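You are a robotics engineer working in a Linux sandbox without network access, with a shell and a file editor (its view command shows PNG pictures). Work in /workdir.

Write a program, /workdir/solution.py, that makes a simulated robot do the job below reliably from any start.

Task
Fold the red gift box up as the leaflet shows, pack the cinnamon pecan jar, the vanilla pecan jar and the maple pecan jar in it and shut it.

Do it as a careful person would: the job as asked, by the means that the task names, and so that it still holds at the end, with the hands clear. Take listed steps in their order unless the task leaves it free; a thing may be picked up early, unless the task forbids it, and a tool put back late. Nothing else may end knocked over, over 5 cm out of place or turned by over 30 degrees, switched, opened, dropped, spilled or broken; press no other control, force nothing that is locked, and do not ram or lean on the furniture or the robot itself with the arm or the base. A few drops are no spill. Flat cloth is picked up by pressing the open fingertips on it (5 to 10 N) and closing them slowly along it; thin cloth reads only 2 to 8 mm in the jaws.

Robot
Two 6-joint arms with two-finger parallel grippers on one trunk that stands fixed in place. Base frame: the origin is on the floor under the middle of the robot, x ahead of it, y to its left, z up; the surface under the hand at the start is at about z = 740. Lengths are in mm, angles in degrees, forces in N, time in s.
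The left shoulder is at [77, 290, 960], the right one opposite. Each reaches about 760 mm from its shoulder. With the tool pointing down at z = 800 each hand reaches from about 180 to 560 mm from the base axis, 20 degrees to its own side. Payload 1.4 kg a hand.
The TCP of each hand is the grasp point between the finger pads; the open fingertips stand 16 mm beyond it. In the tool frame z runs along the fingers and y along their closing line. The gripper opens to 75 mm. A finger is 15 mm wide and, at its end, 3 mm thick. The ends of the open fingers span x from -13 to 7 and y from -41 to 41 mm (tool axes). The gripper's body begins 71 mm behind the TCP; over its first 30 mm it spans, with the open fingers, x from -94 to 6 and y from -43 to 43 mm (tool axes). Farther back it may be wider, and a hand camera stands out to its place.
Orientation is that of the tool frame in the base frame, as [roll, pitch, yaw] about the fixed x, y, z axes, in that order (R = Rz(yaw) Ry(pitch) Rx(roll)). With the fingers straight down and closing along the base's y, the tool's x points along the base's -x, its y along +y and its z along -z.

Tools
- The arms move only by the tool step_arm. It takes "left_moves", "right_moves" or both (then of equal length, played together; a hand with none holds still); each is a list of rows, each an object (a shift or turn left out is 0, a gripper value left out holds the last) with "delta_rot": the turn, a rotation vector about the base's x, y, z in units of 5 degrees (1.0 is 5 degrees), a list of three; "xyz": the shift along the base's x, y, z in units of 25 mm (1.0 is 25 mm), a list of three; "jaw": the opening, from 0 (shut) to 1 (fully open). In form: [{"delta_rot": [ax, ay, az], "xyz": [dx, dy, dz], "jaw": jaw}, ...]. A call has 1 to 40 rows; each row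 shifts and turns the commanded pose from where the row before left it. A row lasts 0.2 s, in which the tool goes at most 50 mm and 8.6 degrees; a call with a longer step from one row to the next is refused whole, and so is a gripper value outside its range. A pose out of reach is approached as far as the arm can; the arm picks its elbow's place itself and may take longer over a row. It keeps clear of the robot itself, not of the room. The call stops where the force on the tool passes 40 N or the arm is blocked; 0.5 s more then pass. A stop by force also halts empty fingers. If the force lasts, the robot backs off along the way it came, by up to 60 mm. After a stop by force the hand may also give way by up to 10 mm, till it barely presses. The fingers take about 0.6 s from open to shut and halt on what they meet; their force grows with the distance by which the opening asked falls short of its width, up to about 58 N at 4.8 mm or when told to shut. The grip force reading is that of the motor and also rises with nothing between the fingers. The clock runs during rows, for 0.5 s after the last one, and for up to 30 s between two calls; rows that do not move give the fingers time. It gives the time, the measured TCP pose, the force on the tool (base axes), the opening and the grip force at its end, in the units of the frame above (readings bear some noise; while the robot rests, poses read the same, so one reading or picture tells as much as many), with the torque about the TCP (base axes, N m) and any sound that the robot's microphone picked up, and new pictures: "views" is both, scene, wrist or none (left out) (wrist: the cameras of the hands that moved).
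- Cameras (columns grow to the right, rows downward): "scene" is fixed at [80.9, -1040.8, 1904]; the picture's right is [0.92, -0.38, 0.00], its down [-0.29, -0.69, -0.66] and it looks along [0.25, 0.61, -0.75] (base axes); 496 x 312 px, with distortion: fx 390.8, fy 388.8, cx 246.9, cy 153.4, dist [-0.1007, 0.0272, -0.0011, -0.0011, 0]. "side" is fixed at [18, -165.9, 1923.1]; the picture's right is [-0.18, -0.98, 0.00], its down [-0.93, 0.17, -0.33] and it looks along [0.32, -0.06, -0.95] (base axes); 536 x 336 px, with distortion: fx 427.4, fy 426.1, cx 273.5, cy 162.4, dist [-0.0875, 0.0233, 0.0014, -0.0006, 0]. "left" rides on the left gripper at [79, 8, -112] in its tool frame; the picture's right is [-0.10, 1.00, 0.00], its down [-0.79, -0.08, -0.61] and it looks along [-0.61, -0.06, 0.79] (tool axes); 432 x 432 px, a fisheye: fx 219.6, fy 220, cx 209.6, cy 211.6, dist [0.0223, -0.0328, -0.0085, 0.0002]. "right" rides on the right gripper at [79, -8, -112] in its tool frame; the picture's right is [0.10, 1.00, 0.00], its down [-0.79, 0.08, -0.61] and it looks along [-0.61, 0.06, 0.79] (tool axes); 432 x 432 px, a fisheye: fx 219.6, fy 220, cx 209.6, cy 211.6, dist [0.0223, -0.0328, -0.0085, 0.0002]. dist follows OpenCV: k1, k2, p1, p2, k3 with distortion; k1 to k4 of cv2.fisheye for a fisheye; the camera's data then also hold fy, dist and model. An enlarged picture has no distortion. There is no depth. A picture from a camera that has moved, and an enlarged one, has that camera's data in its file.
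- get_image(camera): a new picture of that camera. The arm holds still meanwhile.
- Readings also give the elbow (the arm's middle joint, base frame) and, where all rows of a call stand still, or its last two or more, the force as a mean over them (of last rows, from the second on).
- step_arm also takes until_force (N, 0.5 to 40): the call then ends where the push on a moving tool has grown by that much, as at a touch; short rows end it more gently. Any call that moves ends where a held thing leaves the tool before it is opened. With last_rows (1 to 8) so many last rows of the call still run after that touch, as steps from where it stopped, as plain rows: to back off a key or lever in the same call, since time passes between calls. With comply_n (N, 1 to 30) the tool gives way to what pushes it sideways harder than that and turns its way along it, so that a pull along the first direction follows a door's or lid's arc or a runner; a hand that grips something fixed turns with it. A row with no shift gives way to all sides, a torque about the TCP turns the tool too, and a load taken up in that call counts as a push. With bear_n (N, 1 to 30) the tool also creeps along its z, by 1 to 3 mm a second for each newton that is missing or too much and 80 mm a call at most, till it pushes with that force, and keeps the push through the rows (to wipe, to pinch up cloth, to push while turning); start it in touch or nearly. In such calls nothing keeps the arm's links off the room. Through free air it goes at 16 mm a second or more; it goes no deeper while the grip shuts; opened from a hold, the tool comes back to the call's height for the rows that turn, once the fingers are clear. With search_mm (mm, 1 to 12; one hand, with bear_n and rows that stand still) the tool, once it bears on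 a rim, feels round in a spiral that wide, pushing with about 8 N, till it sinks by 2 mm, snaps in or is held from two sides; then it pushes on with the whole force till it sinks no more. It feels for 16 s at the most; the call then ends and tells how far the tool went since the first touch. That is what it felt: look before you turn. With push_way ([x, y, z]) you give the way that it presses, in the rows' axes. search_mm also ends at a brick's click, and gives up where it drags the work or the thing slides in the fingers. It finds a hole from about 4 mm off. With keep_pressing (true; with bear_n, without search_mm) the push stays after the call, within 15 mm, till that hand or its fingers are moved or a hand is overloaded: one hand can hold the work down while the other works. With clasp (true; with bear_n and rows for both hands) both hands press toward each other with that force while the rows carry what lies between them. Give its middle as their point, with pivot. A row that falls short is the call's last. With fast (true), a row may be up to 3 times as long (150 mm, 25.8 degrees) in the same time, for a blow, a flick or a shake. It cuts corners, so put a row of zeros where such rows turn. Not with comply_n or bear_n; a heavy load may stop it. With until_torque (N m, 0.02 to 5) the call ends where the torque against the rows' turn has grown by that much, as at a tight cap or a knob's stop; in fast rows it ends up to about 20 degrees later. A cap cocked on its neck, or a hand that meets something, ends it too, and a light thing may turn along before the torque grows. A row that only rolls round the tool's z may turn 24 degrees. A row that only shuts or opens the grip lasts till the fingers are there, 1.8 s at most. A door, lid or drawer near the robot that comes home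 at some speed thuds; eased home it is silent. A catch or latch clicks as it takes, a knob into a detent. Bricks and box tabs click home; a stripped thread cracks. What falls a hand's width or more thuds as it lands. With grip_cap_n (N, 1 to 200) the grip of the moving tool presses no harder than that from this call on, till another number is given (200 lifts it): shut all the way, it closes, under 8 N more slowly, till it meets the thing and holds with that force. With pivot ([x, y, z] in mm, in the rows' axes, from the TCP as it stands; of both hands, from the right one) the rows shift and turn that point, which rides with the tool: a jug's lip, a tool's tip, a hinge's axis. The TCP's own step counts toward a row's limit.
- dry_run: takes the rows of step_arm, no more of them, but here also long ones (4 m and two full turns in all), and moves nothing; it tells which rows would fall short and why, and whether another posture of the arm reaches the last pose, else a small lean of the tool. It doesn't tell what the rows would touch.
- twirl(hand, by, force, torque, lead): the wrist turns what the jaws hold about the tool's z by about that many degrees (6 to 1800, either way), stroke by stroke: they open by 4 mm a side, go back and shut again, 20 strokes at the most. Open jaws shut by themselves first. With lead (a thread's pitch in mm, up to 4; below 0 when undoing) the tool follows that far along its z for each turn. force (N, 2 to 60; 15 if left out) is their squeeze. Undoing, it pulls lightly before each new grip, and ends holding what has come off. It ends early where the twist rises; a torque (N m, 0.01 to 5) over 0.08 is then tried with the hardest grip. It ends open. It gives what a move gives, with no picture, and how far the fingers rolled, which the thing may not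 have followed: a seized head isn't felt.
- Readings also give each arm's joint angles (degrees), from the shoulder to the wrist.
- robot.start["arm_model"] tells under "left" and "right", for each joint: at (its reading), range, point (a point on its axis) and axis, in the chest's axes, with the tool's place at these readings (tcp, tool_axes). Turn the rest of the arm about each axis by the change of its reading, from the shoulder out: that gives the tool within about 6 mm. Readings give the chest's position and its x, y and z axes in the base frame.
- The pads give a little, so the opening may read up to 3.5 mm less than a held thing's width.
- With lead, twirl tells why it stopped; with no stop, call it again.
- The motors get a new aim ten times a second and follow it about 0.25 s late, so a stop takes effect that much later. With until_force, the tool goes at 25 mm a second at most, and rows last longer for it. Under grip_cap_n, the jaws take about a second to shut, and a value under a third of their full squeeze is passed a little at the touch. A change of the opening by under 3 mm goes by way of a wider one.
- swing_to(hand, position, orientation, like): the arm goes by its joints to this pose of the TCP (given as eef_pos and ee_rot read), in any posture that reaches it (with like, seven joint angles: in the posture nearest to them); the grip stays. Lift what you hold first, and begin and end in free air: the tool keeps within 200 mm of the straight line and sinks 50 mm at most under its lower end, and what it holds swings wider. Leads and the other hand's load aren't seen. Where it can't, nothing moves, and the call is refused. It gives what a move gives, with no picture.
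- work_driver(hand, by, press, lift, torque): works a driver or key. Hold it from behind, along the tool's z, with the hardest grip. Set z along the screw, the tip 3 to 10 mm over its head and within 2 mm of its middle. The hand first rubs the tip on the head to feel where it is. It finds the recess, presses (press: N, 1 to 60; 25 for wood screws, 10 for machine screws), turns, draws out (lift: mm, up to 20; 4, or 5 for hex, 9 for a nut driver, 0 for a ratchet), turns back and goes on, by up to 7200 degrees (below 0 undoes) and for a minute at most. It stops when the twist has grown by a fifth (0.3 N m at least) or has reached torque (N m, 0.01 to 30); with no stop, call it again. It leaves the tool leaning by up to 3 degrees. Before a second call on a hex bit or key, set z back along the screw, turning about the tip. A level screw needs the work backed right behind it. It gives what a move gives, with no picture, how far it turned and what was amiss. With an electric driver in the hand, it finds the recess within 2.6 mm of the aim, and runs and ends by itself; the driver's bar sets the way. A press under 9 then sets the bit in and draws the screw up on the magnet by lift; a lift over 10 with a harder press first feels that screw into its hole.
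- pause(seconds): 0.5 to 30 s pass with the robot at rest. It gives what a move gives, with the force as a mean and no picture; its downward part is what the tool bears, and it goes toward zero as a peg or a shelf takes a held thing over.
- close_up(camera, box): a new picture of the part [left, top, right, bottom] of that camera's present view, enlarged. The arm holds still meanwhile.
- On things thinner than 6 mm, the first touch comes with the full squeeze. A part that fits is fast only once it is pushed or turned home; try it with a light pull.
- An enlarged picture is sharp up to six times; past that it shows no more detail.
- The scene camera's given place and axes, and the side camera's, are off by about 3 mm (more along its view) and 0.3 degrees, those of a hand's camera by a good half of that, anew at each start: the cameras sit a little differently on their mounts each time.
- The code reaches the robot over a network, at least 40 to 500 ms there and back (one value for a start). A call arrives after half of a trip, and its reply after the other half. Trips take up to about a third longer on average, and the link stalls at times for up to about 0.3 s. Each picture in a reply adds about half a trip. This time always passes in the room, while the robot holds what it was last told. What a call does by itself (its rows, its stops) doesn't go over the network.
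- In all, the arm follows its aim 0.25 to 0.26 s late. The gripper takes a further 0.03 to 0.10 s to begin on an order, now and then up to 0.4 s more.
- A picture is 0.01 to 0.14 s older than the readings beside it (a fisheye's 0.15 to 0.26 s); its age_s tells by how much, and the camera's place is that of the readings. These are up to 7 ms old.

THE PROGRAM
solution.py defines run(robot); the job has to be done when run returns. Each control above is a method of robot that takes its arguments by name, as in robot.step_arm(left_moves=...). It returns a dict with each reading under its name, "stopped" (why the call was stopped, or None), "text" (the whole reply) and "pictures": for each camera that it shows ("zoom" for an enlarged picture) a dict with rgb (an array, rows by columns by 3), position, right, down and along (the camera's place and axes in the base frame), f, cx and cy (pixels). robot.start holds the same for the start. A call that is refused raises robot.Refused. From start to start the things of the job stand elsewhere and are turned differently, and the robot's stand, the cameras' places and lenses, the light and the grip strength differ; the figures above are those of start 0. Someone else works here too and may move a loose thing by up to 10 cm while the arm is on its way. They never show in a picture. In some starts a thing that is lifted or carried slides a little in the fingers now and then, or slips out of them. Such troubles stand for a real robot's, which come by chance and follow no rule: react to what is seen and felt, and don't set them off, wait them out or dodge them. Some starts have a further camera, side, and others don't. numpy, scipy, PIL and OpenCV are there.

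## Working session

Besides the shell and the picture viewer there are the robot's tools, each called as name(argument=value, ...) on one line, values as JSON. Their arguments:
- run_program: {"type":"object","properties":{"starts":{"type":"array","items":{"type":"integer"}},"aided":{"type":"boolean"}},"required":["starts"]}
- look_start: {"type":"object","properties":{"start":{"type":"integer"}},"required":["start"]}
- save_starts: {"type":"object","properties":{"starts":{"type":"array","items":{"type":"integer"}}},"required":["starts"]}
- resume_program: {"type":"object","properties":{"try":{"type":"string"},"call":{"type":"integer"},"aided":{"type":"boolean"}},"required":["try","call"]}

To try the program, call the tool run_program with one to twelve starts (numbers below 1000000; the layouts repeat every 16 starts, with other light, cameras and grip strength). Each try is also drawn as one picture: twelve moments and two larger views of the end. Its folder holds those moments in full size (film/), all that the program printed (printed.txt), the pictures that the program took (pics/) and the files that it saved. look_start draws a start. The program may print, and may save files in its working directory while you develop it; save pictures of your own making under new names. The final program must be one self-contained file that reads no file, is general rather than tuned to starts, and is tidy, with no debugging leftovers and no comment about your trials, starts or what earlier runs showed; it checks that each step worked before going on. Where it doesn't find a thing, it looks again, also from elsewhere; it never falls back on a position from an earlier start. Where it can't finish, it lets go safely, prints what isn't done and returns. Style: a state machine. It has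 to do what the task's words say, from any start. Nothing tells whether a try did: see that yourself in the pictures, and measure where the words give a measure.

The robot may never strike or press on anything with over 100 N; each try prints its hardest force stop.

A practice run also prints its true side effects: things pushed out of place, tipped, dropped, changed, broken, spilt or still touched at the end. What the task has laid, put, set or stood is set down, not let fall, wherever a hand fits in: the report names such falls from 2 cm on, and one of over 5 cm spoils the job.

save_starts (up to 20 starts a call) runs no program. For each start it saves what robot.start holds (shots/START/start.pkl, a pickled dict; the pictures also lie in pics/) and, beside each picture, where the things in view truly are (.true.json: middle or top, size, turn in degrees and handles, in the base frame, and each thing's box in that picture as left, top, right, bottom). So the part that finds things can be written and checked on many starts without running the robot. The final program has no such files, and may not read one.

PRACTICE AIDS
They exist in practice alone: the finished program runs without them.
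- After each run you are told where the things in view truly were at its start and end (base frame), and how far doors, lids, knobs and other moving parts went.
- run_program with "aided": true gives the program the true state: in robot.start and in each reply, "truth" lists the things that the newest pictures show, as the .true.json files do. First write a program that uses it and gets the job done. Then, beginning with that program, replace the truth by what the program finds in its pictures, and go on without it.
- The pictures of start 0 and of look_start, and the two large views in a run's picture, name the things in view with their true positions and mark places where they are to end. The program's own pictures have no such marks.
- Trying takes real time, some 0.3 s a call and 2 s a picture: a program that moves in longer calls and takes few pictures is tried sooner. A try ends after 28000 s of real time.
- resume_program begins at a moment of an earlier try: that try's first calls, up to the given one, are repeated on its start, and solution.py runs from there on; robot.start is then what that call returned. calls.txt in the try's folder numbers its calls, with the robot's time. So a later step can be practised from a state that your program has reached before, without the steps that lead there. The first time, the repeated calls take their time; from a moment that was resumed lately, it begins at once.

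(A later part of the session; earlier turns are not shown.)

```bash
cd /workdir && cat dev/base.py dev/model.py dev/see.py
```

```text
import numpy as np, cv2, pickle, time, re
from scipy.spatial.transform import Rotation as Rot
from scipy.optimize import least_squares

HANDS = ('left', 'right')
DOWN = np.diag([-1.0, 1.0, -1.0])
def rv(v): return Rot.from_rotvec(np.radians(np.asarray(v, float))).as_matrix()
def rx(a): return rv([a, 0, 0])
def ry(a): return rv([0, a, 0])
def rz(a): return rv([0, 0, a])
def logr(R): return np.degrees(Rot.from_matrix(R).as_rotvec())
def unit(v): v = np.asarray(v, float); return v / np.linalg.norm(v)
def V(*a): return np.array(a, float)
def read_pose(r, h):
    return np.array(r[h + '_eef_pos'], float), Rot.from_euler('xyz', r[h + '_ee_rot'], degrees=True).as_matrix()

class Cam:
    def __init__(s, p):
        s.rgb = p.get('rgb'); s.pos = np.array(p['position'], float)
        R = np.array([p['right'], p['down'], p['along']], float).T
        u, _, vt = np.linalg.svd(R); s.R = u @ vt
        s.f = V(p['f'], p.get('fy', p['f'])); s.c = V(p['cx'], p['cy'])
        s.model = p.get('model'); s.dist = np.array(p.get('dist', np.zeros(5)), float)
    def pix(s, d):
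        if s.model == 'fisheye':
            r = np.hypot(d[..., 0], d[..., 1]) + 1e-9; t = np.minimum(np.arctan2(r, d[..., 2]), 1.35); k = s.dist; t2 = t * t
            td = t * (1 + t2 * (k[0] + t2 * (k[1] + t2 * (k[2] + t2 * k[3]))))
            return d[..., :2] * (td / r)[..., None] * s.f + s.c
        z = np.maximum(d[..., 2], 1e-3); x = d[..., 0] / z; y = d[..., 1] / z
        if s.model:
            k1, k2, p1, p2, k3 = s.dist; r2 = np.minimum(x * x + y * y, 2.5); g = 1 + r2 * (k1 + r2 * (k2 + r2 * k3))
            x, y = x * g + 2 * p1 * x * y + p2 * (r2 + 2 * x * x), y * g + p1 * (r2 + 2 * y * y) + 2 * p2 * x * y
        return np.stack([x, y], -1) * s.f + s.c
    def project(s, P): return s.pix((np.asarray(P, float) - s.pos) @ s.R)
    def dirs(s, uv):
        uv = np.asarray(uv, float); n = (uv - s.c) / s.f
        if s.model == 'fisheye':
            td = np.linalg.norm(n, axis=-1) + 1e-9; t = td.copy(); k = s.dist
            for _ in range(12):
                t2 = np.minimum(t * t, 1.8); t = td / (1 + t2 * (k[0] + t2 * (k[1] + t2 * (k[2] + t2 * k[3]))))
            return np.concatenate([n * (np.sin(t) / td)[..., None], np.cos(t)[..., None]], -1)
        d = np.concatenate([n, np.ones(n.shape[:-1] + (1,))], -1)
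        if s.model:
            for _ in range(10): d[..., :2] += (uv - s.pix(d)) / s.f
        return d / np.linalg.norm(d, axis=-1, keepdims=True)
    def rays(s, uv): return s.dirs(uv) @ s.R.T
    def on_plane(s, uv, z):
        d = s.rays(uv); return s.pos + d * ((z - s.pos[2]) / d[..., 2])[..., None]

def axrot(a, deg):
    t = np.radians(deg); K = np.array([[0, -a[2], a[1]], [a[2], 0, -a[0]], [-a[1], a[0], 0]])
    return np.eye(3) + np.sin(t) * K + (1 - np.cos(t)) * K @ K
class Arm:
    J = [0, 1, 3, 4, 5, 6]
    def __init__(s, m, chest=(0, 0, 960)):
        s.at = np.array(m['at'])[s.J]; s.range = np.array(m['range'])[s.J]
        s.point = np.array(m['point'])[s.J] + chest; s.axis = np.array([unit(m['axis'][j]) for j in s.J])
        s.tcp = np.array(m['tcp']) + chest; u, _, vt = np.linalg.svd(np.array(m['tool_axes']).T); s.R0 = u @ vt
    def fk(s, q):
        R = np.eye(3); t = np.zeros(3); P = []; A = []
        for i in range(6):
            P.append(R @ s.point[i] + t); A.append(R @ s.axis[i])
            Q = axrot(s.axis[i], q[i] - s.at[i]); t = t + R @ (s.point[i] - Q @ s.point[i]); R = R @ Q
        return R @ s.tcp + t, R @ s.R0, np.array(P), np.array(A)
    def ik(s, p, R, q=None):
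        q = (s.at if q is None else q).copy()
        for _ in range(60):
            p0, R0, P, A = s.fk(q); e = np.r_[p - p0, 200 * np.radians(logr(R @ R0.T))]
            if np.linalg.norm(e) < 0.05: break
            Jm = np.vstack([np.cross(A, p0 - P).T, 200 * A.T])
            dq = np.degrees(np.linalg.solve(Jm.T @ Jm + 30 * np.eye(6), Jm.T @ e)); dq *= min(1, 20 / max(np.abs(dq).max(), 1e-9))
            q = np.clip(q + dq, s.range[:, 0], s.range[:, 1])
        return q, np.linalg.norm(e)
TABLE = 740.0
def _panels():
    def both(half): return half + [(x, -y) for x, y in half[::-1]]
    P = {'base': (None, None, None, both([(-56.5, 103.2), (56.5, 103.2)])),
         'front': ('base', (-56.5, 0), (-1, 0), both([(-56.5, 100.7), (-121.7, 100.7), (-121.7, 11), (-116.2, 9.5), (-112.2, 5.5), (-110.7, 0.5)])),
         'back': ('base', (56.5, 0), (1, 0), both([(56.5, 100.7), (121.7, 100.7)])),
         'lid': ('back', (121.7, 0), (1, 0), both([(121.7, 92.5), (231.6, 92.5)])),
         'flap': ('lid', (231.6, 0), (1, 0), both([(231.6, 87.7), (266, 87.7), (275.2, 85.9), (283, 80.7), (288.2, 72.9), (290, 63.7)]))}
    ear = [(60, 100), (60, 148), (64, 152), (103.5, 152), (118, 127), (119.5, 100)]
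    for k, s in (('L', 1), ('R', -1)):
        def side(poly): return [(x, s * y) for x, y in poly]
        P['outer' + k] = ('base', (0, s * 103.2), (0, s), side([(-56.5, 103.2), (-58, 109), (-58, 168.6), (58, 168.6), (58, 109), (56.5, 103.2)]))
        P['top' + k] = ('outer' + k, (0, s * 168.2), (0, s), side([(-53.7, 168.2), (-53.7, 175.1), (53.7, 175.1), (53.7, 168.2)]))
        P['inner' + k] = ('top' + k, (0, s * 175.1), (0, s), side([(-53.7, 175.1), (-51, 238.2), (51, 238.2), (53.7, 175.1)]))
        P['fear' + k] = ('front', (0, s * 100), (0, s), side([(-x, y) for x, y in ear]))
        P['bear' + k] = ('back', (0, s * 100), (0, s), side(ear))
        P['wing' + k] = ('lid', (0, s * 92), (0, s), side([(124.5, 92), (125.5, 103), (129, 113), (135, 123), (144, 132), (171, 148), (205, 148), (224.5, 92)]))
    return P
PANELS = _panels()
CREASES = [n for n in PANELS if n != 'base']

def frames(ang):
    """Each panel's (R, t): flat sheet coordinates (z = 0 mid-card) to box coordinates (z = 0 on the table)."""
    F = {'base': (np.eye(3), V(0, 0, 1.5))}
    for n in CREASES:
        par, h, o, _ = PANELS[n]; R, t = F[par]; h = V(h[0], h[1], 0)
        Q = axrot((o[1], -o[0], 0), ang.get(n, 0.0)); F[n] = (R @ Q, t + R @ (h - Q @ h))
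    return F

def _samples(gap=5.0):
    idx, pts, nrm = [], [], []
    for i, (n, (_, _, _, poly)) in enumerate(PANELS.items()):
        poly = np.array(poly, float); sg = np.sign(cv2.contourArea(poly.astype('f4'), True))
        for a, b in zip(poly, np.roll(poly, -1, 0)):
            L = np.linalg.norm(b - a); k = int(round(L / gap)); d = (b - a) / L
            for t in (np.arange(k) + .5) / max(k, 1):
                idx.append(i); pts.append(np.r_[a + t * (b - a), 0]); nrm.append([sg * d[1], -sg * d[0], 0])
    return np.array(idx), np.array(pts), np.array(nrm)
S_IDX, S_PTS, S_NRM = _samples()
def _masks():
    M = np.zeros((len(PANELS), 900, 1000), np.uint8)
    for m, (_, _, _, poly) in zip(M, PANELS.values()):
        cv2.fillPoly(m, [np.round((np.array(poly)[:, ::-1] + (250, 140)) * 2).astype('i4')], 1)
    return M
MASKS = _masks()
def inside(i, xy):
    return MASKS[i][np.clip(np.round((xy[..., 0] + 140) * 2), 0, 899).astype(int), np.clip(np.round((xy[..., 1] + 250) * 2), 0, 999).astype(int)] > 0
def first_hit(F, eye, D):
    """Distance along each unit ray D from eye (box coordinates) to the first panel."""
    best = np.full(len(D), np.inf)
    for i, (R, t) in enumerate(F.values()):
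        e = (eye - t) @ R; d = D @ R; k = (np.sign(e[2]) * 1.5 - e[2]) / (d[:, 2] + 1e-12)
        best = np.where((k > 0) & (k < best) & inside(i, e[:2] + k[:, None] * d[:, :2]), k, best)
    return best
def redness(rgb):
    a = rgb.astype('f4'); c = a[..., 0] - 2 * a[..., 1] + a[..., 2]
    return c, c / (a.sum(-1) + 30)
def sample(img, uv): return cv2.remap(img, uv[..., 0].astype('f4'), uv[..., 1].astype('f4'), cv2.INTER_LINEAR, borderMode=cv2.BORDER_REPLICATE)
class Box:
    """Where the box lies and how far each crease is folded."""
    def __init__(s, x, y, yaw, ang=None):
        s.x, s.y, s.yaw = x, y, yaw; s.ang = dict.fromkeys(CREASES, 0.0); s.ang.update(ang or {})
    @property
    def R(s): return rz(s.yaw)
    @property
    def t(s): return V(s.x, s.y, TABLE)
    def world(s, p): return np.asarray(p, float) @ s.R.T + s.t
    def local(s, p): return (np.asarray(p, float) - s.t) @ s.R
    def vec(s): return np.r_[s.x, s.y, s.yaw, [s.ang[n] for n in CREASES]]
    @staticmethod
    def of(v): return Box(v[0], v[1], v[2], dict(zip(CREASES, v[3:])))
    def placed(s):
        F = frames(s.ang); Rb = axrot((0, 0, 1), s.yaw)
        return Rb @ np.array([f[0] for f in F.values()]), np.array([f[1] for f in F.values()]) @ Rb.T + s.t

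def put(placed, idx, pts): return np.einsum('nij,nj->ni', placed[0][idx], pts) + placed[1][idx]

def outline_matches(cam, box, rad):
    """Points of the box's outline in this view, each with the red-to-background edge found near it."""
    pl = box.placed(); F = frames(box.ang); eye = box.local(cam.pos)
    face = np.sign(((cam.pos - pl[1]) * pl[0][:, :, 2]).sum(1))
    pts = S_PTS + np.outer(face[S_IDX], (0, 0, 1.5))
    u = cam.project(put(pl, S_IDX, pts)); t = cam.project(put(pl, S_IDX, pts + np.cross(S_NRM, (0, 0, 1)))) - u
    n = np.c_[t[:, 1], -t[:, 0]] / (np.linalg.norm(t, axis=1)[:, None] + 1e-9)
    n *= np.sign(((cam.project(put(pl, S_IDX, pts + S_NRM)) - u) * n).sum(1))[:, None]
    H, W = cam.rgb.shape[:2]
    ok = (u > 4).all(1) & (u < (W - 5, H - 5)).all(1) & ((put(pl, S_IDX, pts) - cam.pos) @ cam.R[:, 2] > 20)
    if cam.model == 'fisheye': ok &= np.linalg.norm(u - cam.c, axis=1) < 215
    i = np.flatnonzero(ok)
    for px in (1.5, 4):
        i = i[np.isinf(first_hit(F, eye, cam.rays(u[i] + px * n[i]) @ box.R))]
    if not len(i): return i, pts[i], u[i], n[i], 0
    u, n = u[i], n[i]
    if not hasattr(cam, 'red'): cam.red = redness(cam.rgb) + (cam.rgb[..., 1].astype('f4'),)
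    ks = np.arange(-rad - 2.5, rad + 2.51, .5); L = u[:, None] + ks[None, :, None] * n[:, None]
    C, rho, G = (sample(im, L) for im in cam.red)
    good = (rho[:, :-10] > .17) & (rho[:, 10:] < .08) & (G[:, 10:] > np.maximum(G[:, :-10] * 1.2, 70))
    k = np.argmax(np.where(good, (rho[:, 3:-7] - rho[:, 7:-3]) - np.abs(ks[5:-5]) * .002, -9), 1); j = np.arange(len(k)); ok = good[j, k]
    Wn = np.stack([C[j, k + m] for m in range(11)], 1); d = np.maximum(Wn[:, :-1] - Wn[:, 1:], 0) ** 2 + 1e-6
    off = ks[k] + (d * (np.arange(10) * .5 + .25)).sum(1) / d.sum(1)
    return S_IDX[i[ok]], pts[i[ok]], (u + n * off[:, None])[ok], n[ok], len(i)

def fit_box(cams, box, sd_box, sd_cams, radii=(12, 8, 5, 3, 3)):
    """Refines the box, and the cameras in place, from the outline. Returns the box, its spread, the cameras' covariances and the matches per view."""
    nb = 3 + len(CREASES); x0 = np.r_[box.vec(), np.zeros(6 * len(cams))]; x = x0.copy()
    sd = np.r_[sd_box, np.ravel([[a] * 3 + [b] * 3 for a, b in sd_cams])]; free = np.flatnonzero(sd > 0)
    home = [(c.pos.copy(), c.R.copy()) for c in cams]
    def set_cams(x):
        for k, c in enumerate(cams):
            c.pos = home[k][0] + x[nb + 6 * k:nb + 6 * k + 3]; c.R = rv(x[nb + 6 * k + 3:nb + 6 * k + 6]) @ home[k][1]
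    def resid(x):
        set_cams(x); pl = Box.of(x[:nb]).placed()
        return np.concatenate([((c.project(put(pl, m[0], m[1])) - m[2]) * m[3]).sum(1) for c, m in zip(cams, M)])
    for rad in radii:
        set_cams(x); M = [outline_matches(c, Box.of(x[:nb]), rad) for c in cams]
        r0 = resid(x); J = np.stack([(resid(x + .01 * (np.arange(len(x)) == k)) - r0) / .01 for k in free], 1); dx = np.zeros(len(free))
        for it in range(8):
            w = 1 / (1 + ((r0 + J @ dx) / (rad / (1 + .7 * it))) ** 2) / (rad / 3) ** 2
            A = J.T @ (J * w[:, None]) + np.diag(sd[free] ** -2.0)
            dx = np.linalg.solve(A, -J.T @ (w * r0) - (x - x0)[free] / sd[free] ** 2)
        x[free] += dx
    r = np.abs(resid(x)); cov = np.zeros((len(x), len(x))); cov[np.ix_(free, free)] = np.linalg.inv(A)
    hits = [int((p < 1.5).sum()) for p in np.split(r, np.cumsum([len(m[0]) for m in M])[:-1])]
    return Box.of(x[:nb]), np.sqrt(np.diag(cov))[:nb], [cov[nb + 6 * k:nb + 6 * k + 6, nb + 6 * k:nb + 6 * k + 6] for k in range(len(cams))], hits
```

```bash
cd /workdir && cat dev/move.py dev/exp.py
```

```text
TIP, NOSE = (0, 0, 16), (6.5, 0, 16)
UP = V(0, 0, 1)
def lean_and_spin(R, side):
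    axis = np.cross(UP, -R[:, 2]); lean = axis / (np.linalg.norm(axis) + 1e-12) * np.degrees(np.arccos(np.clip(-R[2, 2], -1, 1)))
    Q = rv(-lean) @ R @ DOWN
    return V(lean[0], lean[1], (np.degrees(np.arctan2(Q[1, 0], Q[0, 0])) + 40 * side + 180) % 360 - 180 - 40 * side)
def axes(w): return rv((w[0], w[1], 0)) @ rz(w[2]) @ DOWN
def goal(box, hand, p, out=0, back=0, spin=0, jaw=0, on=TIP, push=(0, 0, 0)):
    s = hand.side; m = V(1, s, 1); R = box.R @ rx(-s * out) @ ry(-back) @ rz(s * spin) @ DOWN
    return box.world(m * p) - R @ (m * on), R, jaw, box.R @ (m * push)
class Trouble(Exception):
    """A step cannot go on as planned."""
class Hand:
    """One arm: its kinematics, its calibration and the pose it was last sent to."""
    PRIOR = V(1.5, 1.5, 1.5, 4, 4, 4, 15, 15, 15, 1.5, 1.5)
    STIFF = V(250, 350, 330, 13, 12.5, 10)
    push = np.zeros(3)
    def __init__(s, name, start):
        s.name = name; s.arm = Arm(start['arm_model'][name], start['chest position'])
        s.info = np.diag(s.PRIOR ** -2.0); s.sum = s.info @ np.r_[np.zeros(9), 1, 1.5]; s.cal = np.zeros(11)
        s.jaw = start[name + '_opening']; s.nudge = np.zeros(3); s.update(start); s.rebase()
    @property
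    def side(s): return 1 if s.name == 'left' else -1
    def point(s, on=TIP):
        p, R = s.pose(); return p + R @ (V(*on) * (1, s.side, 1))
    def update(s, r):
        s.read = read_pose(r, s.name); s.q = np.array(r[s.name + '_joint angles'])[Arm.J]
        s.force = np.array(r[s.name + '_force']); s.opening = r[s.name + '_opening']
    def rebase(s):
        s.cmd = s.read; s.aim = s.pose(); s.bias = np.zeros(6); s.push = np.zeros(3)
    def sag(s, q):
        p, R, P, A = s.arm.fk(q); com = p + R @ V(-44, 0, -130)
        return V(*[0.0069 * A[j] @ np.cross(com - P[j], (0, 0, -1)) for j in (3, 4)])
    def offsets(s, q): return s.cal[:6] + np.r_[0, 0, 0, s.cal[9:] * s.sag(q), 0]
    def pose(s):
        q = s.arm.ik(*s.read, s.q)[0]; p0, R0 = s.arm.fk(q)[:2]; p, R = s.arm.fk(q + s.offsets(q))[:2]
        return s.read[0] + p - p0 + s.cal[6:9] + s.nudge, R @ R0.T @ s.read[1]
    def to_read(s, p, R, q, push):
        p = p - s.cal[6:9] - s.nudge; off = s.offsets(q); s.arm.range += off[:, None]
        qt, miss = s.arm.ik(p, R, q + off); s.arm.range -= off[:, None]
        q = qt - s.offsets(qt); pr, Rr, P, A = s.arm.fk(q)
        pr, Rr = s.arm.fk(q + np.degrees(np.cross(A, pr + 16 * Rr[:, 2] - P) @ push / 1000 / s.STIFF))[:2]
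        return pr, Rr, q, miss
    def camera(s, pic):
        c = Cam(pic); p, R = s.pose(); Q = R @ s.read[1].T
        c.pos = p + Q @ (c.pos - s.read[0]); c.R = Q @ c.R; return c
    def learn(s, before, cam, cov):
        p, R = s.pose(); w = logr(cam.R @ before.R.T); seen = cam.pos + rv(w) @ (p - before.pos)
        p0, _, P, A = s.arm.fk(s.q + s.offsets(s.q)); J = np.vstack([np.radians(np.cross(A, p0 - P).T), A.T])
        X = np.c_[J, np.eye(6)[:, :3], J[:, 3:5] * s.sag(s.q)]; err = np.r_[seen - p + s.nudge, w]
        W = np.linalg.inv(np.diag(V(1, 1, 1, .25, .25, .25) ** 2) + cov)
        s.info += X.T @ W @ X; s.sum += X.T @ W @ (err + X @ s.cal); s.cal = np.linalg.solve(s.info, s.sum)
        s.nudge = s.nudge + seen - s.pose()[0]
        s.aim = s.pose(); s.bias = np.r_[s.cmd[0] - s.read[0], logr(s.cmd[1] @ s.read[1].T)]
        return err

class Rig:
    """Both arms, moved along paths of true poses."""
    def __init__(s, robot):
        s.robot = robot; s.r = robot.start; s.hands = {h: Hand(h, s.r) for h in HANDS}
    def take(s, r):
        s.r = r
        for h in s.hands.values(): h.update(r)
    def go(s, paths, step=35.0, turn=8.0, tries=3, **options):
        """paths: for each hand a list of (position, axes, opening, push); lists are played together."""
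        count = max(len(p) for p in paths.values())
        paths = {h: list(p) + [p[-1]] * (count - len(p)) for h, p in paths.items()}
        rows = {h: [] for h in paths}; legs_of = []; states = [{h: (h.aim, h.cmd, h.push) for h in paths}]; q = {h: h.q for h in paths}
        for k in range(count):
            first = {h: np.r_[h.aim[0], lean_and_spin(h.aim[1], h.side), h.jaw, h.push] for h in paths}
            legs = {h: np.r_[p[k][0], lean_and_spin(p[k][1], h.side), p[k][2], p[k][3]] - first[h] for h, p in paths.items()}
            n = int(max(max(np.linalg.norm(d[:3]) / step, np.linalg.norm(d[3:6]) / turn, np.linalg.norm(d[7:]) / 8) for d in legs.values()) + .99) or 1
            for t in np.arange(1, n + 1) / n:
                steps = {}
                for h in paths:
                    v = first[h] + t * legs[h]; h.aim = v[:3], axes(v[3:6]); h.jaw = v[6]; h.push = v[7:]
                    p, R, q[h], miss = h.to_read(*h.aim, q[h], h.push); p = p + h.bias[:3]; R = rv(h.bias[3:]) @ R
                    if miss > 12: raise Trouble('the %s hand cannot reach %s %s' % (h.name, np.round(v[:6]), q[h]))
                    steps[h] = p - h.cmd[0], logr(R @ h.cmd[1].T); h.cmd = p, R
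                parts = int(max(max(np.linalg.norm(d) / 49, np.linalg.norm(w) / 8.5) for d, w in steps.values())) + 1
                legs_of += [k] * parts; states += [{h: (h.aim, h.cmd, h.push) for h in paths}] * parts
                for h, (d, w) in steps.items():
                    rows[h] += [{'xyz': (d / 25 / parts).tolist(), 'delta_rot': (w / 5 / parts).tolist(), 'jaw': float(np.clip(h.jaw / 75, 0, 1))}] * parts
        for k in range(0, len(next(iter(rows.values()))), 40):
            s.take(s.robot.step_arm(**{h.name + '_moves': r[k:k + 40] for h, r in rows.items()}, **options))
            if s.r['stopped'] or 'out of reach' in s.r['text']:
                row = min(k + int(re.search(r'row (\d+)', s.r['text'] + ' row 1')[1]), len(legs_of)) - 1
                for h in paths:
                    h.aim, h.cmd, h.push = states[row][h]; h.jaw = 75 * rows[h][row]['jaw']
                    if s.r['stopped']: h.rebase()
                if 'left the tool' in (s.r['stopped'] or '') and tries: return s.go({h: p[legs_of[row]:] for h, p in paths.items()}, step, turn, tries - 1, **options)
                raise Trouble(s.r['stopped'] or 'out of reach')
        record(s)
        return True
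    def settle(s, hands, tol=1.0, tries=3):
        for _ in range(tries):
            todo = {}
            for h in hands:
                p, R = h.pose(); err = np.r_[h.aim[0] - p, logr(h.aim[1] @ R.T)]
                if np.abs(err[:3]).max() > tol or np.abs(err[3:]).max() > 1.5:
                    h.bias += .9 * np.clip(err, -15, 15); todo[h] = [(*h.aim, h.jaw, h.push)]
            if not todo: return
            s.go(todo)
    def shift(s, moves, jaw=None, push=None, **options):
        return s.go({h: [(h.aim[0] + d, h.aim[1], h.jaw if jaw is None else jaw, h.push if push is None else push)] for h, d in moves.items()}, **options)
    def travel(s, goals, height):
        """Up, over at a height that clears the work, and down."""
        def raised(p, R, jaw): return p + UP * max(TABLE + height - (p + 16 * R[:, 2])[2], 0), R, jaw, np.zeros(3)
        ok = s.go({h: [raised(*h.aim, h.jaw), raised(*g[:3]), g] for h, g in goals.items()}); s.settle(goals); return ok
    def land(s, hands, drop, force):
        """Sets the fingertips down by drop and presses with that force."""
        s.shift({h: -drop * UP for h in hands}, step=6); s.shift({h: 0 * UP for h in hands}, push=-min(force, 16) * UP)
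        for _ in range(6):
            lack = {h: force - h.force[2] for h in hands if abs(force - h.force[2]) > 2.5}
            if not lack: break
            s.shift({h: -UP * np.clip((f - force - h.push[2]) / 2.2, -5, 4) for h, f in lack.items()}, push=-force * UP)
        return not lack
    def wrist(s, name): return s.hands[name].camera(s.robot.get_image(camera=name)['pictures'][name])
import copy
np.set_printoptions(precision=1, suppress=True, linewidth=200)
LOG = open('log.txt', 'w')
def print(*a): LOG.write(' '.join(str(x) for x in a) + '\n'); LOG.flush()
NAMES = {'front wall': 'front', 'back wall': 'back', 'lid': 'lid', 'tuck flap': 'flap'}
for _a, _b in (('left', 'L'), ('right', 'R')):
    NAMES.update({_a + ' ' + k: v + _b for k, v in {'outer wall': 'outer', 'wall top': 'top', 'inner wall': 'inner', 'front ear': 'fear', 'back ear': 'bear', 'lid wing': 'wing'}.items()})
class Spy:
    def __init__(s, robot): s._r = robot; s.start = robot.start; s.Refused = robot.Refused; s.n = 0; s.T = {}; s.note(robot.start)
    def note(s, r):
        for t in r.get('truth') or []: s.T[t['name']] = t
        for line in (r.get('text') or '').split('\n'):
            if 'click' in line or line and not line.startswith(('taken', 'time', 'left_', 'right_', 'chest', 'left joints', 'right joints', 'truth', 'stops so far')) and 'picture' not in line[:40] and 'times; it has' not in line: print('   >', s.n, line.replace('the force on the tool changed by as much as was asked', 'TOUCH').split('; the commanded')[0][:170])
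    def __getattr__(s, k):
        def f(**kw):
            r = getattr(s._r, k)(**kw); s.n += 1; s.note(r); return r
        return f
    def angles(s): return {NAMES[k[13:]]: t['now'] for k, t in s.T.items() if k[13:] in NAMES}
    def box(s):
        t = s.T['red gift box']; return Box(t['centre'][0], t['centre'][1], t['yaw'] + 90, s.angles())
def zoom(rig, name, P, half):
    c = rig.fixed[name]; u = c.project(P); w = half * c.f[0] / np.linalg.norm(P - c.pos); H, W = c.size
    return rig.robot.close_up(camera=name, box=[int(max(u[0] - w * 1.6, 0)), int(max(u[1] - w, 0)), int(min(u[0] + w * 1.6, W)), int(min(u[1] + w, H))])['pictures']['zoom']
def snap(rig, tag, P=(20, 0, 40), half=170, cams=('scene',), wrists=(), expect={}):
    sp = rig.robot; b = rig.box; old = dict(b.ang); sp.T = {k: v for k, v in sp.T.items() if k[13:] not in NAMES}; got = {}
    tell(rig, tag, b)
    for c in cams: got[c] = Cam(zoom(rig, c, b.world(P), half))
    for h in wrists: got[h] = rig.wrist(h)
    for k, c in got.items(): cv2.imwrite('%03d_%s_%s.png' % (sp.n, tag, k), c.rgb[:336, :, ::-1])
    new = sp.angles(); old.update(expect); old.update(new)
    if 'red gift box' in sp.T:
        t = sp.T['red gift box']; b.x, b.y, b.yaw, b.ang = t['centre'][0], t['centre'][1], t['yaw'] + 90, old
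        print('#', sp.n, tag, 't', rig.r.get('time'), 'box', *[int(v) for v in t['centre'] + [t['yaw'] + 90, t['tilt']]], ' '.join('%s=%d' % (k, v) for k, v in sorted(new.items()) if abs(v) > 1.5))
    pickle.dump((got, b, new), open('%03d_%s.pkl' % (sp.n, tag), 'wb'))
def tell(rig, tag, box):
    o = ''
    for n, h in rig.hands.items():
        if np.abs(h.read[0] - getattr(h, 'told', 0)).max() < .5 and h.push[2] == 0: continue
        h.told = h.read[0]; p = h.point(); f = lambda v: ','.join('%d' % round(x) for x in v)
        o += ' | %s %s e %s F %s o%d' % (n[0], f(box.local(p)), f((p - h.aim[0] - 16 * h.aim[1][:, 2]) @ box.R), f(h.force @ box.R), h.opening)
    print('  ', tag + o)
def record(rig):
    with open('joints.pkl', 'ab') as f:
        for n, h in rig.hands.items(): pickle.dump((n, h.q, h.read, h.cmd, h.force, rig.r[n + '_moment'], h.push), f)
def keep(rig, name='state'):
    pickle.dump((rig.hands, rig.fixed, rig.box, rig.robot.n), open('%s.pkl' % name, 'wb')); print('KEEP', name, rig.robot.n)
def begin(robot, saved=None):
    sp = Spy(robot)
    if saved:
        rig = Rig.__new__(Rig); rig.robot = sp; rig.hands, rig.fixed, rig.box, sp.n = pickle.load(open('/workdir/runs/' + saved + '.pkl', 'rb')); rig.take(sp.pause(seconds=.5)); return rig
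    rig = Rig(sp); rig.fixed = {k: Cam(v) for k, v in robot.start['pictures'].items() if k not in HANDS}
    for c in rig.fixed.values(): c.size = c.rgb.shape[:2]; c.rgb = None
    box = rig.box = sp.box()
    def look():
        for n, h in rig.hands.items():
            c = rig.wrist(n); c0 = copy.copy(c)
            _, _, cov, hits = fit_box([c], box, np.zeros(19), [(15, 5)], (30, 24, 16, 10, 6, 4, 3))
            if hits[0] > 80: print('cal', n, hits, h.learn(c0, c, cov[0]))
    for x, y, z, a, b_, c_ in ((330, 130, 900, 0, 0, 0), (330, 100, 830, -30, 0, -50), (400, 130, 830, -10, -30, 20), (280, 150, 830, 15, 15, -20), (330, 140, 830, 0, 0, -80)):
        rig.go({rig.hands[n]: [(V(x, sg * y + box.y / 2, z), rx(sg * a) @ ry(b_) @ rz(sg * c_) @ DOWN, 0, np.zeros(3))] for n, sg in (('left', 1), ('right', -1))}); look()
    for h in rig.hands.values(): print(h.cal)
    return rig
def relook(rig, hands):
    for h in hands:
        c = rig.wrist(h.name); c0 = copy.copy(c); _, _, cov, hits = fit_box([c], rig.box, np.zeros(19), [(5, 2)])
        if hits[0] > 50:
            aim = h.aim; print('   relook', h.name, hits, h.learn(c0, c, cov[0])); rig.go({h: [(*aim, h.jaw, h.push)]})
def run(robot):
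    rig = begin(robot, SAVED)
    try: trial(rig, rig.box, rig.hands['left'], rig.hands['right'])
    except Trouble as e: print('TROUBLE', e); snap(rig, 'trouble'); keep(rig, 'trouble')
```

```bash
cd /workdir && cat dev/fold.py dev/e9.py dev/e10.py
```

```text
def cs(a): return np.cos(np.radians(a)), np.sin(np.radians(a))
def crease_moment(width, angle):
    """N mm that a crease of this width takes at its first fold to that angle."""
    return 0.02 * width * min(angle, 5.7 + 0.43 * angle)

def hold(rig, h, x, y, height=40, **attitude):
    rig.travel({h: goal(rig.box, h, (x, y, 13), **attitude)}, height); return rig.land([h], 10, 27)

class Hinge:
    """A crease that lies on the table, as one hand works on it."""
    def __init__(s, rig, hand, name, point, outward, length, width, aside=0):
        s.aside = aside; s.box, s.hand, s.name, s.point, s.out, s.length, s.width = rig.box, hand, name, V(*point, 1.5), V(*outward, 0), length, width
    @property
    def angle(s): return s.box.ang[s.name] + (s.box.ang['top' + s.name[-1]] if s.name.startswith('inner') else 0)
    def along(s, angle): c, n = cs(angle); return s.out * c + UP * n
    def goal(s, p, angle, jaw=0, across=0, push=(0, 0, 0)):
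        """The fingertips at p from the crease, the tool in line with a panel at that angle; across picks a point toward the inner finger."""
        if s.out[0]: return goal(s.box, s.hand, s.point + p, s.aside, 90 - angle, -90, jaw, (0, across, 16), push)
        return goal(s.box, s.hand, s.point + p, 90 - angle, s.aside, 0, jaw, (0, -across, 16), push)
    def snap(s, rig, tag, angle): snap(rig, s.name + '_' + tag, s.point * (1, s.hand.side, 15), 100, expect={s.name: angle})

def pry(rig, hinges, height=40):
    """Pinches flat panels between edge and crease and rocks them up."""
    hands = [c.hand for c in hinges]; wide = min(hinges[0].length + 11, 75); length = hinges[0].length
    rig.travel({c.hand: c.goal(c.out * length / 2 + 10 * UP, 87.5, wide) for c in hinges}, height); relook(rig, hands); rig.settle(hands)
    above = {h: h.aim[0][2] for h in hands}; rig.land(hands, 10, 20); z = {h: h.aim[0][2] - above[h] + 11.5 for h in hands}
    def go(steps, **options):
        rig.go({c.hand: [c.goal((z[c.hand] + up) * UP - c.out * (gap - length) / 2, angle, gap if gap == wide else gap - 12, gap / 2, -press * UP) for angle, gap, press, up in steps] for c in hinges}, **options)
    for low, top, press in ((87.5, 118, 20), (89, 120, 14), (89, 120, 12)):
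        go([(low, wide, press * .7, 0)] * 2 + [(low, length, press, 0)] * 5, grip_cap_n=12)
        go([(a, length, press, 0) for a in (89, 91, 93, 96, top)], turn=4); tell(rig, 'rocked', rig.box)
        go([(top, wide, 8, 0)] * 2)
    go([(100, wide, 0, 30)], grip_cap_n=200)
    for c in hinges: c.snap(rig, 'pried', 18)

def clamp(rig, hinges, height=40):
    """Takes slightly raised panels by their edges and brings them up to 55 degrees."""
    hands = [c.hand for c in hinges]; ready, shut, lift = {}, {}, {}
    for c in hinges:
        h = c.hand; start = c.angle; edge = c.length * c.along(start) - 1.5 * UP
        depth = min((edge[2] - 6) / c.along(55)[2], 18); tip = edge - depth * c.along(55); c.reach = c.length - depth
        ready[h] = c.goal(tip + c.out * (5 + depth * cs(55)[0]), 55, 30, -15)
        shut[h] = [c.goal(tip, 55, 30, -15)] + [c.goal(tip, 55, 20, -10)] * 2 + [c.goal(tip, 55, 0, -10)]
        lift[h] = [c.goal(c.length * c.along(a) - depth * c.along(55), 55, 0, -w) for a, w in zip(np.linspace(start, 55, 6), np.linspace(6, 0, 6))]
    rig.travel(ready, height); relook(rig, hands); rig.settle(hands)
    rig.go(shut, step=6); tell(rig, 'shut', rig.box); rig.go(lift)

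def swing(rig, c, *angles):
    path = [a for a0, a1 in zip(angles, angles[1:]) for a in np.linspace(a0, a1, int(abs(a1 - a0) / 7.5) + 2)]
    rig.go({c.hand: [c.goal(c.reach * c.along(a), a) for a in path]})

def let_go(rig, c, angle):
    rig.go({c.hand: [c.goal(c.reach * c.along(angle), angle, 30)] * 3 + [c.goal((c.length + 15) * c.along(angle), angle, 30)]})

def push_over(rig, hinges, top, lean=70, height=85):
    """Presses standing panels over with the tips of the shut fingers, and lets them come back."""
    def at(c, a, load, gap=0):
        r = c.length - 12; normal = c.along(a + 90)
        return c.goal(r * c.along(a) - (4.5 + gap) * normal - 3 * UP, lean, push=load * normal * crease_moment(c.width, a) / r)
    rig.travel({c.hand: at(c, c.box.ang[c.name], 0, 12) for c in hinges}, height)
    rig.go({c.hand: [at(c, a, min(k / 8, 1)) for k, a in enumerate(np.linspace(c.box.ang[c.name], top, 16))] for c in hinges})
    for c in hinges: c.snap(rig, 'over', top)
    rest = .57 * (top - 10)
    rig.go({c.hand: [at(c, a, k, 10 * (1 - k) ** 3) for a, k in zip(np.linspace(top, rest, 8), np.linspace(.8, 0, 8))] for c in hinges})
    rig.shift({c.hand: 35 * UP for c in hinges})
    for c in hinges: c.snap(rig, 'rest', rest)

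def drag(rig, target):
    box = rig.box; hands = list(rig.hands.values()); att = dict(out=10, back=10)
    rig.travel({h: goal(box, h, (20, 85, 13), **att) for h in hands}, 60); rig.land(hands, 10, 12)
    grips = {h: (box.local(h.aim[0]), box.R.T @ h.aim[1]) for h in hands}; a = V(box.x, box.y, box.yaw); paths = {h: [] for h in hands}
    for t in np.linspace(0, 1, 5):
        b, ahead = Box(*(a + t * (target - a))), Box(*(a + (t + .01) * (target - a)))
        for h, (p, R) in grips.items(): paths[h].append((b.world(p), b.R @ R, 0, 5 * unit(ahead.world(p) - b.world(p)) - 12 * UP))
    rig.go(paths, step=15); tell(rig, 'dragged', box); rig.shift({h: 0 * UP for h in hands}, push=-12 * UP); rig.shift({h: 25 * UP for h in hands}, push=0 * UP, step=10)

def twist_ears(rig, place, top):
    box = rig.box; L, R = hands = list(rig.hands.values()); start = {L: box.ang['fearL'], R: box.ang['fearR']}; wall = box.ang['front']
    def g(h, a, jaw, at=box, wall=wall, spin=None):
        c, s = cs(a); return goal(at, h, V(-56.5, 100, 1.5) + ry(wall - 90) @ V(36 * s, 36 * c, 38), back=90 - wall, spin=min(90 - a, 74), jaw=jaw)
    rig.travel({h: g(h, start[h], 60) for h in hands}, 85)
    rig.go({h: [g(h, a, jaw) for a, jaw in zip(np.linspace(start[h], max(start[h], 16), 6), (50, 40, 28, 16, 8, 0))] for h in hands})
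    arc = lambda *a: [v for a0, a1 in zip(a, a[1:]) for v in np.linspace(a0, a1, 6)[1:]]
    rig.go({h: [g(h, a, 0) for a in arc(max(start[h], 16), 72)] + [g(h, 72, 0, place)] for h in hands})
    box.x, box.y, box.yaw = place.x, place.y, place.yaw
    rig.go({L: [g(L, a, 0, place) for a in arc(72, 115, top)]}); snap(rig, 'topL', expect=dict(fearL=top, fearR=85))
    rig.go({L: [g(L, a, 0, place) for a in arc(top, 115, 76)]}); rig.go({R: [g(R, a, 0, place) for a in arc(72, 115, top)]}); snap(rig, 'topR', expect=dict(fearL=85, fearR=top))
    rig.go({R: [g(R, a, 0, place) for a in arc(top, 120, 85)]})
    rig.go({h: [g(h, 85, 40, place)] * 3 for h in hands}); rig.shift({h: 50 * UP for h in hands}); snap(rig, 'ears', expect=dict(fearL=88, fearR=88))

def flap_point(outer, curl, reach, proud=0):
    """The point of a side flap's inner wall at that reach, proud of its outer face."""
    ray = lambda a: V(0, *cs(a))
    return V(0, 103.2, 1.5) + 65 * ray(outer) + 6.9 * ray(outer + curl / 2) + reach * ray(outer + curl) + proud * ray(outer + curl - 90)

def raise_sides(rig):
    box = rig.box; hinges = [Hinge(rig, h, 'inner' + h.name[0].upper(), (0, 174), (0, 1), 64.2, 107) for h in rig.hands.values()]
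    for _ in range(3):
        low = [c for c in hinges if c.angle < 12]
        if low: pry(rig, low, 90)
    keep(rig, 'sidepried'); clamp(rig, hinges)
    def g(c, outer, curl, jaw=0, off=0): return goal(box, c.hand, flap_point(outer, curl, c.reach + off), 90 - outer - curl, jaw=jaw)
    rig.go({c.hand: [g(c, a, max(55 - a, 4)) for a in range(0, 90, 8)] for c in hinges}); snap(rig, 'sides', expect=dict(outerL=88, outerR=88, topL=7, topR=7, innerL=7, innerR=7))
    rig.go({c.hand: [g(c, a, 8) for a in range(80, 45, -8)] + [g(c, 48, 8, 30)] * 3 + [g(c, 48, 8, 30, 35)] for c in hinges}); snap(rig, 'sidesfree', expect=dict(outerL=45, outerR=45))

def raise_back(rig, first, second):
    box = rig.box
    def g(h, wall, lean, jaw=0, off=0):
        return goal(box, h, V(56.5, 100, 0) + ry(-wall) @ V(40, 0, 28) + off * ry(-lean) @ UP, back=lean, jaw=jaw)
    rig.travel({first: g(first, 0, 0, 30), second: g(second, 55, 18, 30, 50)}, 125)
    rig.go({first: [g(first, 0, 0)] + [g(first, a, a) for a in np.linspace(0, 57, 8)]}); snap(rig, 'back55', expect=dict(back=55))
    rig.go({second: [g(second, 55, 18, 30)]}); rig.go({second: [g(second, 55, 18)]})
    rig.go({first: [g(first, 57, 57, 30)] * 3 + [g(first, 57, 45, 30, 70)]})
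    rig.go({second: [g(second, a, a - 37) for a in np.linspace(55, 89, 6)]}); snap(rig, 'back90', expect=dict(back=89))

def roll(rig, h, between=None):
    box = rig.box; k = h.name[0].upper(); outer0, curl0 = box.ang['outer' + k], box.ang['top' + k] + box.ang['inner' + k]
    def g(outer, curl, gap=0, jaw=None, down=0, press=0):
        lean = min(np.clip(105 - outer - curl, 30, 50), (180 - curl) / 2); p = flap_point(outer, curl, 45, 1.5 + 3 * (outer + curl < 150)) + V(20, gap, -down)
        w = np.clip((104.2 - p[1]) / cs(lean)[0], 8, 75) if curl > 85 else np.interp(outer + curl, (70, 140), (0, 60))
        return goal(box, h, p, lean, 43, jaw=w if jaw is None else jaw, on=(0, -w / 2, 16), push=-.55 * press * UP)
    def see(outer, curl): snap(rig, 'roll%s%d' % (k, curl), (0, 90 * h.side, 40), 70, ('scene' if h.side < 0 else 'side',), expect={'outer' + k: outer, 'top' + k: curl / 2, 'inner' + k: curl / 2})
    rig.travel({h: g(outer0, curl0, 32)}, 135)
    rig.go({h: [g(a, c) for a, c in zip(np.linspace(outer0, 90, 7), np.interp(range(7), (0, 3, 6), (curl0, curl0 + 15, 70)))] + [g(90, 90)]})
    if between: between()
    rig.go({h: [g(90, c, press=3) for c in list(range(95, 141, 7)) + list(range(145, 181, 7))]}); see(90, 179)
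    for press in (22, 28, 34):
        rig.go({h: [g(90, 180, down=4, press=press)]}, step=3); see(90, 180)
        if h.force[2] > 24: break
    rig.go({h: [g(90, 180, down=4, press=10)]})

def crease_flap(rig, h, holder, top=128, rest=66):
    box = Box.of(rig.box.vec()); back, lid0 = box.ang['back'], box.ang['lid']; first = 104 - back - lid0
    def g(lid, flap, jaw=0, off=0, side=0, load=0):
        (Q, t), (A, _) = (frames({'back': back, 'lid': lid, 'flap': a})['flap'] for a in (flap, max(flap, first)))
        R = box.R @ A @ ry(90) @ rx(-np.interp(flap, (20, 70), (30, 15))) @ rz(-90) @ DOWN; c, s = cs(back + lid)
        return box.world(Q @ V(270, 40 + side, 0) + t) - (16 + off) * R[:, 2], R, jaw, load * box.R @ V(s, 0, -c)
    def wall(jaw, off): return goal(box, holder, (-30 - off, 100, 54 + off), 0, 40, 0, jaw)
    def see(tag, lid, flap): snap(rig, tag, (60, 0, 170), 60, cams=('side',), expect=dict(lid=lid, flap=flap))
    rig.go({h: [g(lid0, 0, 44, 35, 100), g(lid0, 0, 44, 35)], holder: [wall(36, 40), wall(36, 25)]}); rig.settle([h, holder])
    rig.go({h: [g(lid0, 0, 44), g(lid0, 0, 20), g(lid0, first, 10), g(lid0, first)], holder: [wall(36, 0), wall(6, 0)]}); see('flap0', lid0, first)
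    arc = [(np.interp(f, (first, 60, top), (lid0, 0, 170 - back - top)), f) for f in np.linspace(first, top, 12)]
    rig.go({h: [g(a, f, load=f / 60) for a, f in arc]}); see('flaptop', *arc[-1])
    rig.go({h: [g(a, f) for a, f in zip(np.linspace(arc[-1][0], 14, 6), np.interp(range(6), (0, 4), (top, rest + 3)))] + [g(8, rest, 30)] * 3 + [g(8, rest, 30, 35), g(8, rest - 30, 30, 45, 130)],
            holder: [wall(6, 0)] * 7 + [wall(30, 0)] * 2 + [wall(30, 40)]}); see('flaprest', 0, rest)

def wings(rig, place):
    box = Box.of(rig.box.vec()); L, R = hands = list(rig.hands.values()); first = 98 - box.ang['back']; lid0 = box.ang['lid']; lid = 4
    def g(h, wing, lid, jaw=0, off=0, at=place):
        k = 'wing' + h.name[0].upper(); (Q, t), (A, _) = (frames({'back': box.ang['back'], 'lid': a, k: wing})[k] for a in (lid, max(lid, first * (1 - wing / 90))))
        R = at.R @ A @ ry(90) @ rx(-36 * h.side) @ rz(-90 * h.side) @ DOWN
        return at.world(Q @ V(196, 133 * h.side, 0) + t) - (16 + off) * R[:, 2], R, jaw, np.zeros(3)
    def fork(h, y, jaw, gap, force=0):
        Q, t = frames({'back': box.ang['back'], 'lid': lid})['lid']
        return goal(place, h, Q @ V(188, y, -1.5 - gap) + t, 57, 0, -90, jaw, (0, max(jaw, 12) / 2, 16), V(0, -force, 0))
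    def see(tag, wing): snap(rig, tag, (40, 0, 140), 65, cams=('side',), wrists=('left',), expect=dict(wingL=wing, wingR=wing, lid=lid))
    rig.travel({h: g(h, 0, lid0, 40, 30, box) for h in hands}, 150)
    rig.go({h: [g(h, 0, a, jaw, 0, box) for a, jaw in ((lid0, 40), (lid0, 20), (lid0, 12), (first, 12), (first, 0))] for h in hands})
    rig.go({h: [g(h, a, np.interp(a, (0, 50), (first, 7))) for a in list(np.linspace(0, 104, 13)) + [80, 60]] + [g(h, 56, lid, 30)] * 3 + [g(h, 56, lid, 30, 35)] for h in hands})
    if 'FAKE' in globals(): rig.box.x = place.x
    rig.go({h: [fork(h, 140, 44, 9)] for h in hands}); rig.settle(hands); see('creased', 54); keep(rig, 'creased')
    rig.go({h: [fork(h, 115, 44, 9), fork(h, 92, 44, 7, 4)] for h in hands}, step=10); see('fork92', 90)
    rig.go({h: [fork(h, 70, 40, 0, 4)] for h in hands}, step=10); see('fork70', 120)
    rig.go({h: [fork(h, 65, 30, 0, 2), fork(h, 62, 20, 0, 1)] + [fork(h, 62, 8, 0)] * 3 for h in hands}); see('squeezed', 168)
    rig.go({h: [fork(h, 64, 25, 0), fork(h, 75, 40, 2), fork(h, 100, 44, 5), fork(h, 160, 44, 5)] for h in hands}); see('free', 90)

def tuck(rig, h, between=None):
    box = Box.of(rig.box.vec()); lid0, flap0 = box.ang['lid'], box.ang['flap']
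    def spots(lid, flap, off=0):
        F = frames({'back': box.ang['back'], 'lid': lid, 'flap': flap})
        return F['flap'][0] @ V(275, 0, -1.5 - off) + F['flap'][1], F['lid'][0] @ V(188, 0, -1.5) + F['lid'][1]
    def g(lid, flap, off=0):
        B, A = spots(lid, flap, off + 3 * (lid + flap < 90)); w = min(np.linalg.norm(A - B), 54)
        back = max(np.degrees(np.arctan2((A - B)[2], (A - B)[0])), np.interp(flap, (0, 70), (18, 4)))
        c, s = cs(180 - box.ang['back'] - lid - flap); load = crease_moment(175, flap) / 50 * np.interp(flap, (80, 100), (1, 0))
        return goal(box, h, B, np.interp(lid + flap, (80, 170), (28, 12)), back, -90, w, (0, -w / 2, 16), -load * V(s, 0, c))
    def press(lid, jaw, force): return goal(box, h, spots(lid, 90)[1], 10, 5, -90, jaw, (0, jaw / 2, 16), -force * UP)
    def see(tag, lid, flap): snap(rig, tag, cams=(), wrists=('left',), expect=dict(lid=lid, flap=flap))
    p, R, jaw, push = g(lid0, flap0, 15); rig.go({h: [(p + box.R @ V(-30, 190 * h.side, 10), R, jaw, push), (p + 12 * UP, R, jaw, push), (p, R, jaw, push)]}); rig.settle([h]); see('ready', lid0, flap0)
    for a, b in ((flap0, 80), (80, 95)):
        rig.go({h: [g(np.interp(f, (flap0, 95), (lid0, lid0 + 6)), f) for f in np.linspace(a, b, 4)[1:]]}); see('flap%d' % b, lid0 + 4, b)
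    rig.go({h: [g(lid0 + 6, f) for f in (100, 106, 112, 112)]}); rig.settle([h]); see('flap112', 46, 112)
    keep(rig, 'pinched')
    rig.go({h: [g(a, 112) for a in np.linspace(lid0 + 6, 62, 4)]}); see('lid60', 62, 112)
    rig.go({h: [g(a, 112) for a in np.linspace(62, 77, 4)]}); see('flapin', 77, 112)
    rig.go({h: [press(77, 75, 2)] * 2}); see('flapfree', 75, 95)
    rig.go({h: [press(a, 75, 4) for a in (82, 87, 92, 97)]}); see('pressed', 90, 90)
    rig.shift({h: V(0, 0, 80)}, push=0 * UP); see('shut', 90, 90)

def pack(rig, h, xy, slot, turn):
    box = rig.box; spot = Box(xy[0], xy[1], turn)
    def g(z, jaw): return goal(spot, h, (0, 0, z), 0, 28, 0, jaw, (0, 0, 0))
    def p(z, jaw): return goal(box, h, (2, slot, z), 28, 0, -90, jaw, (0, 0, 0))
    def gate(jaw): return goal(box, h, (-20, 250, 105), 28, 0, -90, jaw, (0, 0, 0))
    rig.go({h: [gate(75)]}); rig.travel({h: g(75, 75)}, 95); rig.go({h: [g(27, 75)]}); rig.settle([h]); rig.go({h: [g(27, 0)]}, grip_cap_n=30); tell(rig, 'jar', box)
    rig.go({h: [g(105, 0), gate(0), p(105, 0)]}); rig.settle([h]); rig.go({h: [p(30, 0)]}, step=15); tell(rig, 'set', box)
    rig.go({h: [p(30, 57)] * 3 + [p(110, 57)]}, grip_cap_n=200); snap(rig, 'packed', (0, 0, 40), 100, ('side',))

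def carry(rig, hands, place):
    box = rig.box
    rig.go({h: [(place.world(box.local(h.aim[0])), place.R @ box.R.T @ h.aim[1], h.jaw, h.push)] for h in hands}, step=15, turn=4)
    box.x, box.y, box.yaw = place.x, place.y, place.yaw
SAVED = '047_start9/full'
def trial(rig, box, L, R):
    wings(rig, Box(425, 0, 0)); keep(rig, 'wings')
    if min(box.ang['wingL'], box.ang['wingR']) < 76: return
    crease_flap(rig, L, R); keep(rig, 'flap')
    tuck(rig, L); rig.go({h: [goal(box, h, (-170, 420, 130), 10, 0, -60)] for h in (L, R)}); rig.robot.pause(seconds=3); snap(rig, 'end', (0, 0, 60), 80, cams=('scene', 'side')); snap(rig, 'end', (-30, 0, 60), 30, cams=('side',))
SAVED = None
def trial(rig, box, L, R):
    box.ang.update({k: 90 for k in CREASES}); box.ang.update(lid=0, flap=0, wingL=0, wingR=0, back=83)
    rig.go({h: [goal(box, h, (-80, 230, 130), 0, 10)] for h in (L, R)})
    wings(rig, Box(425, 0, 0)); crease_flap(rig, L, R)
    tuck(rig, L)
```

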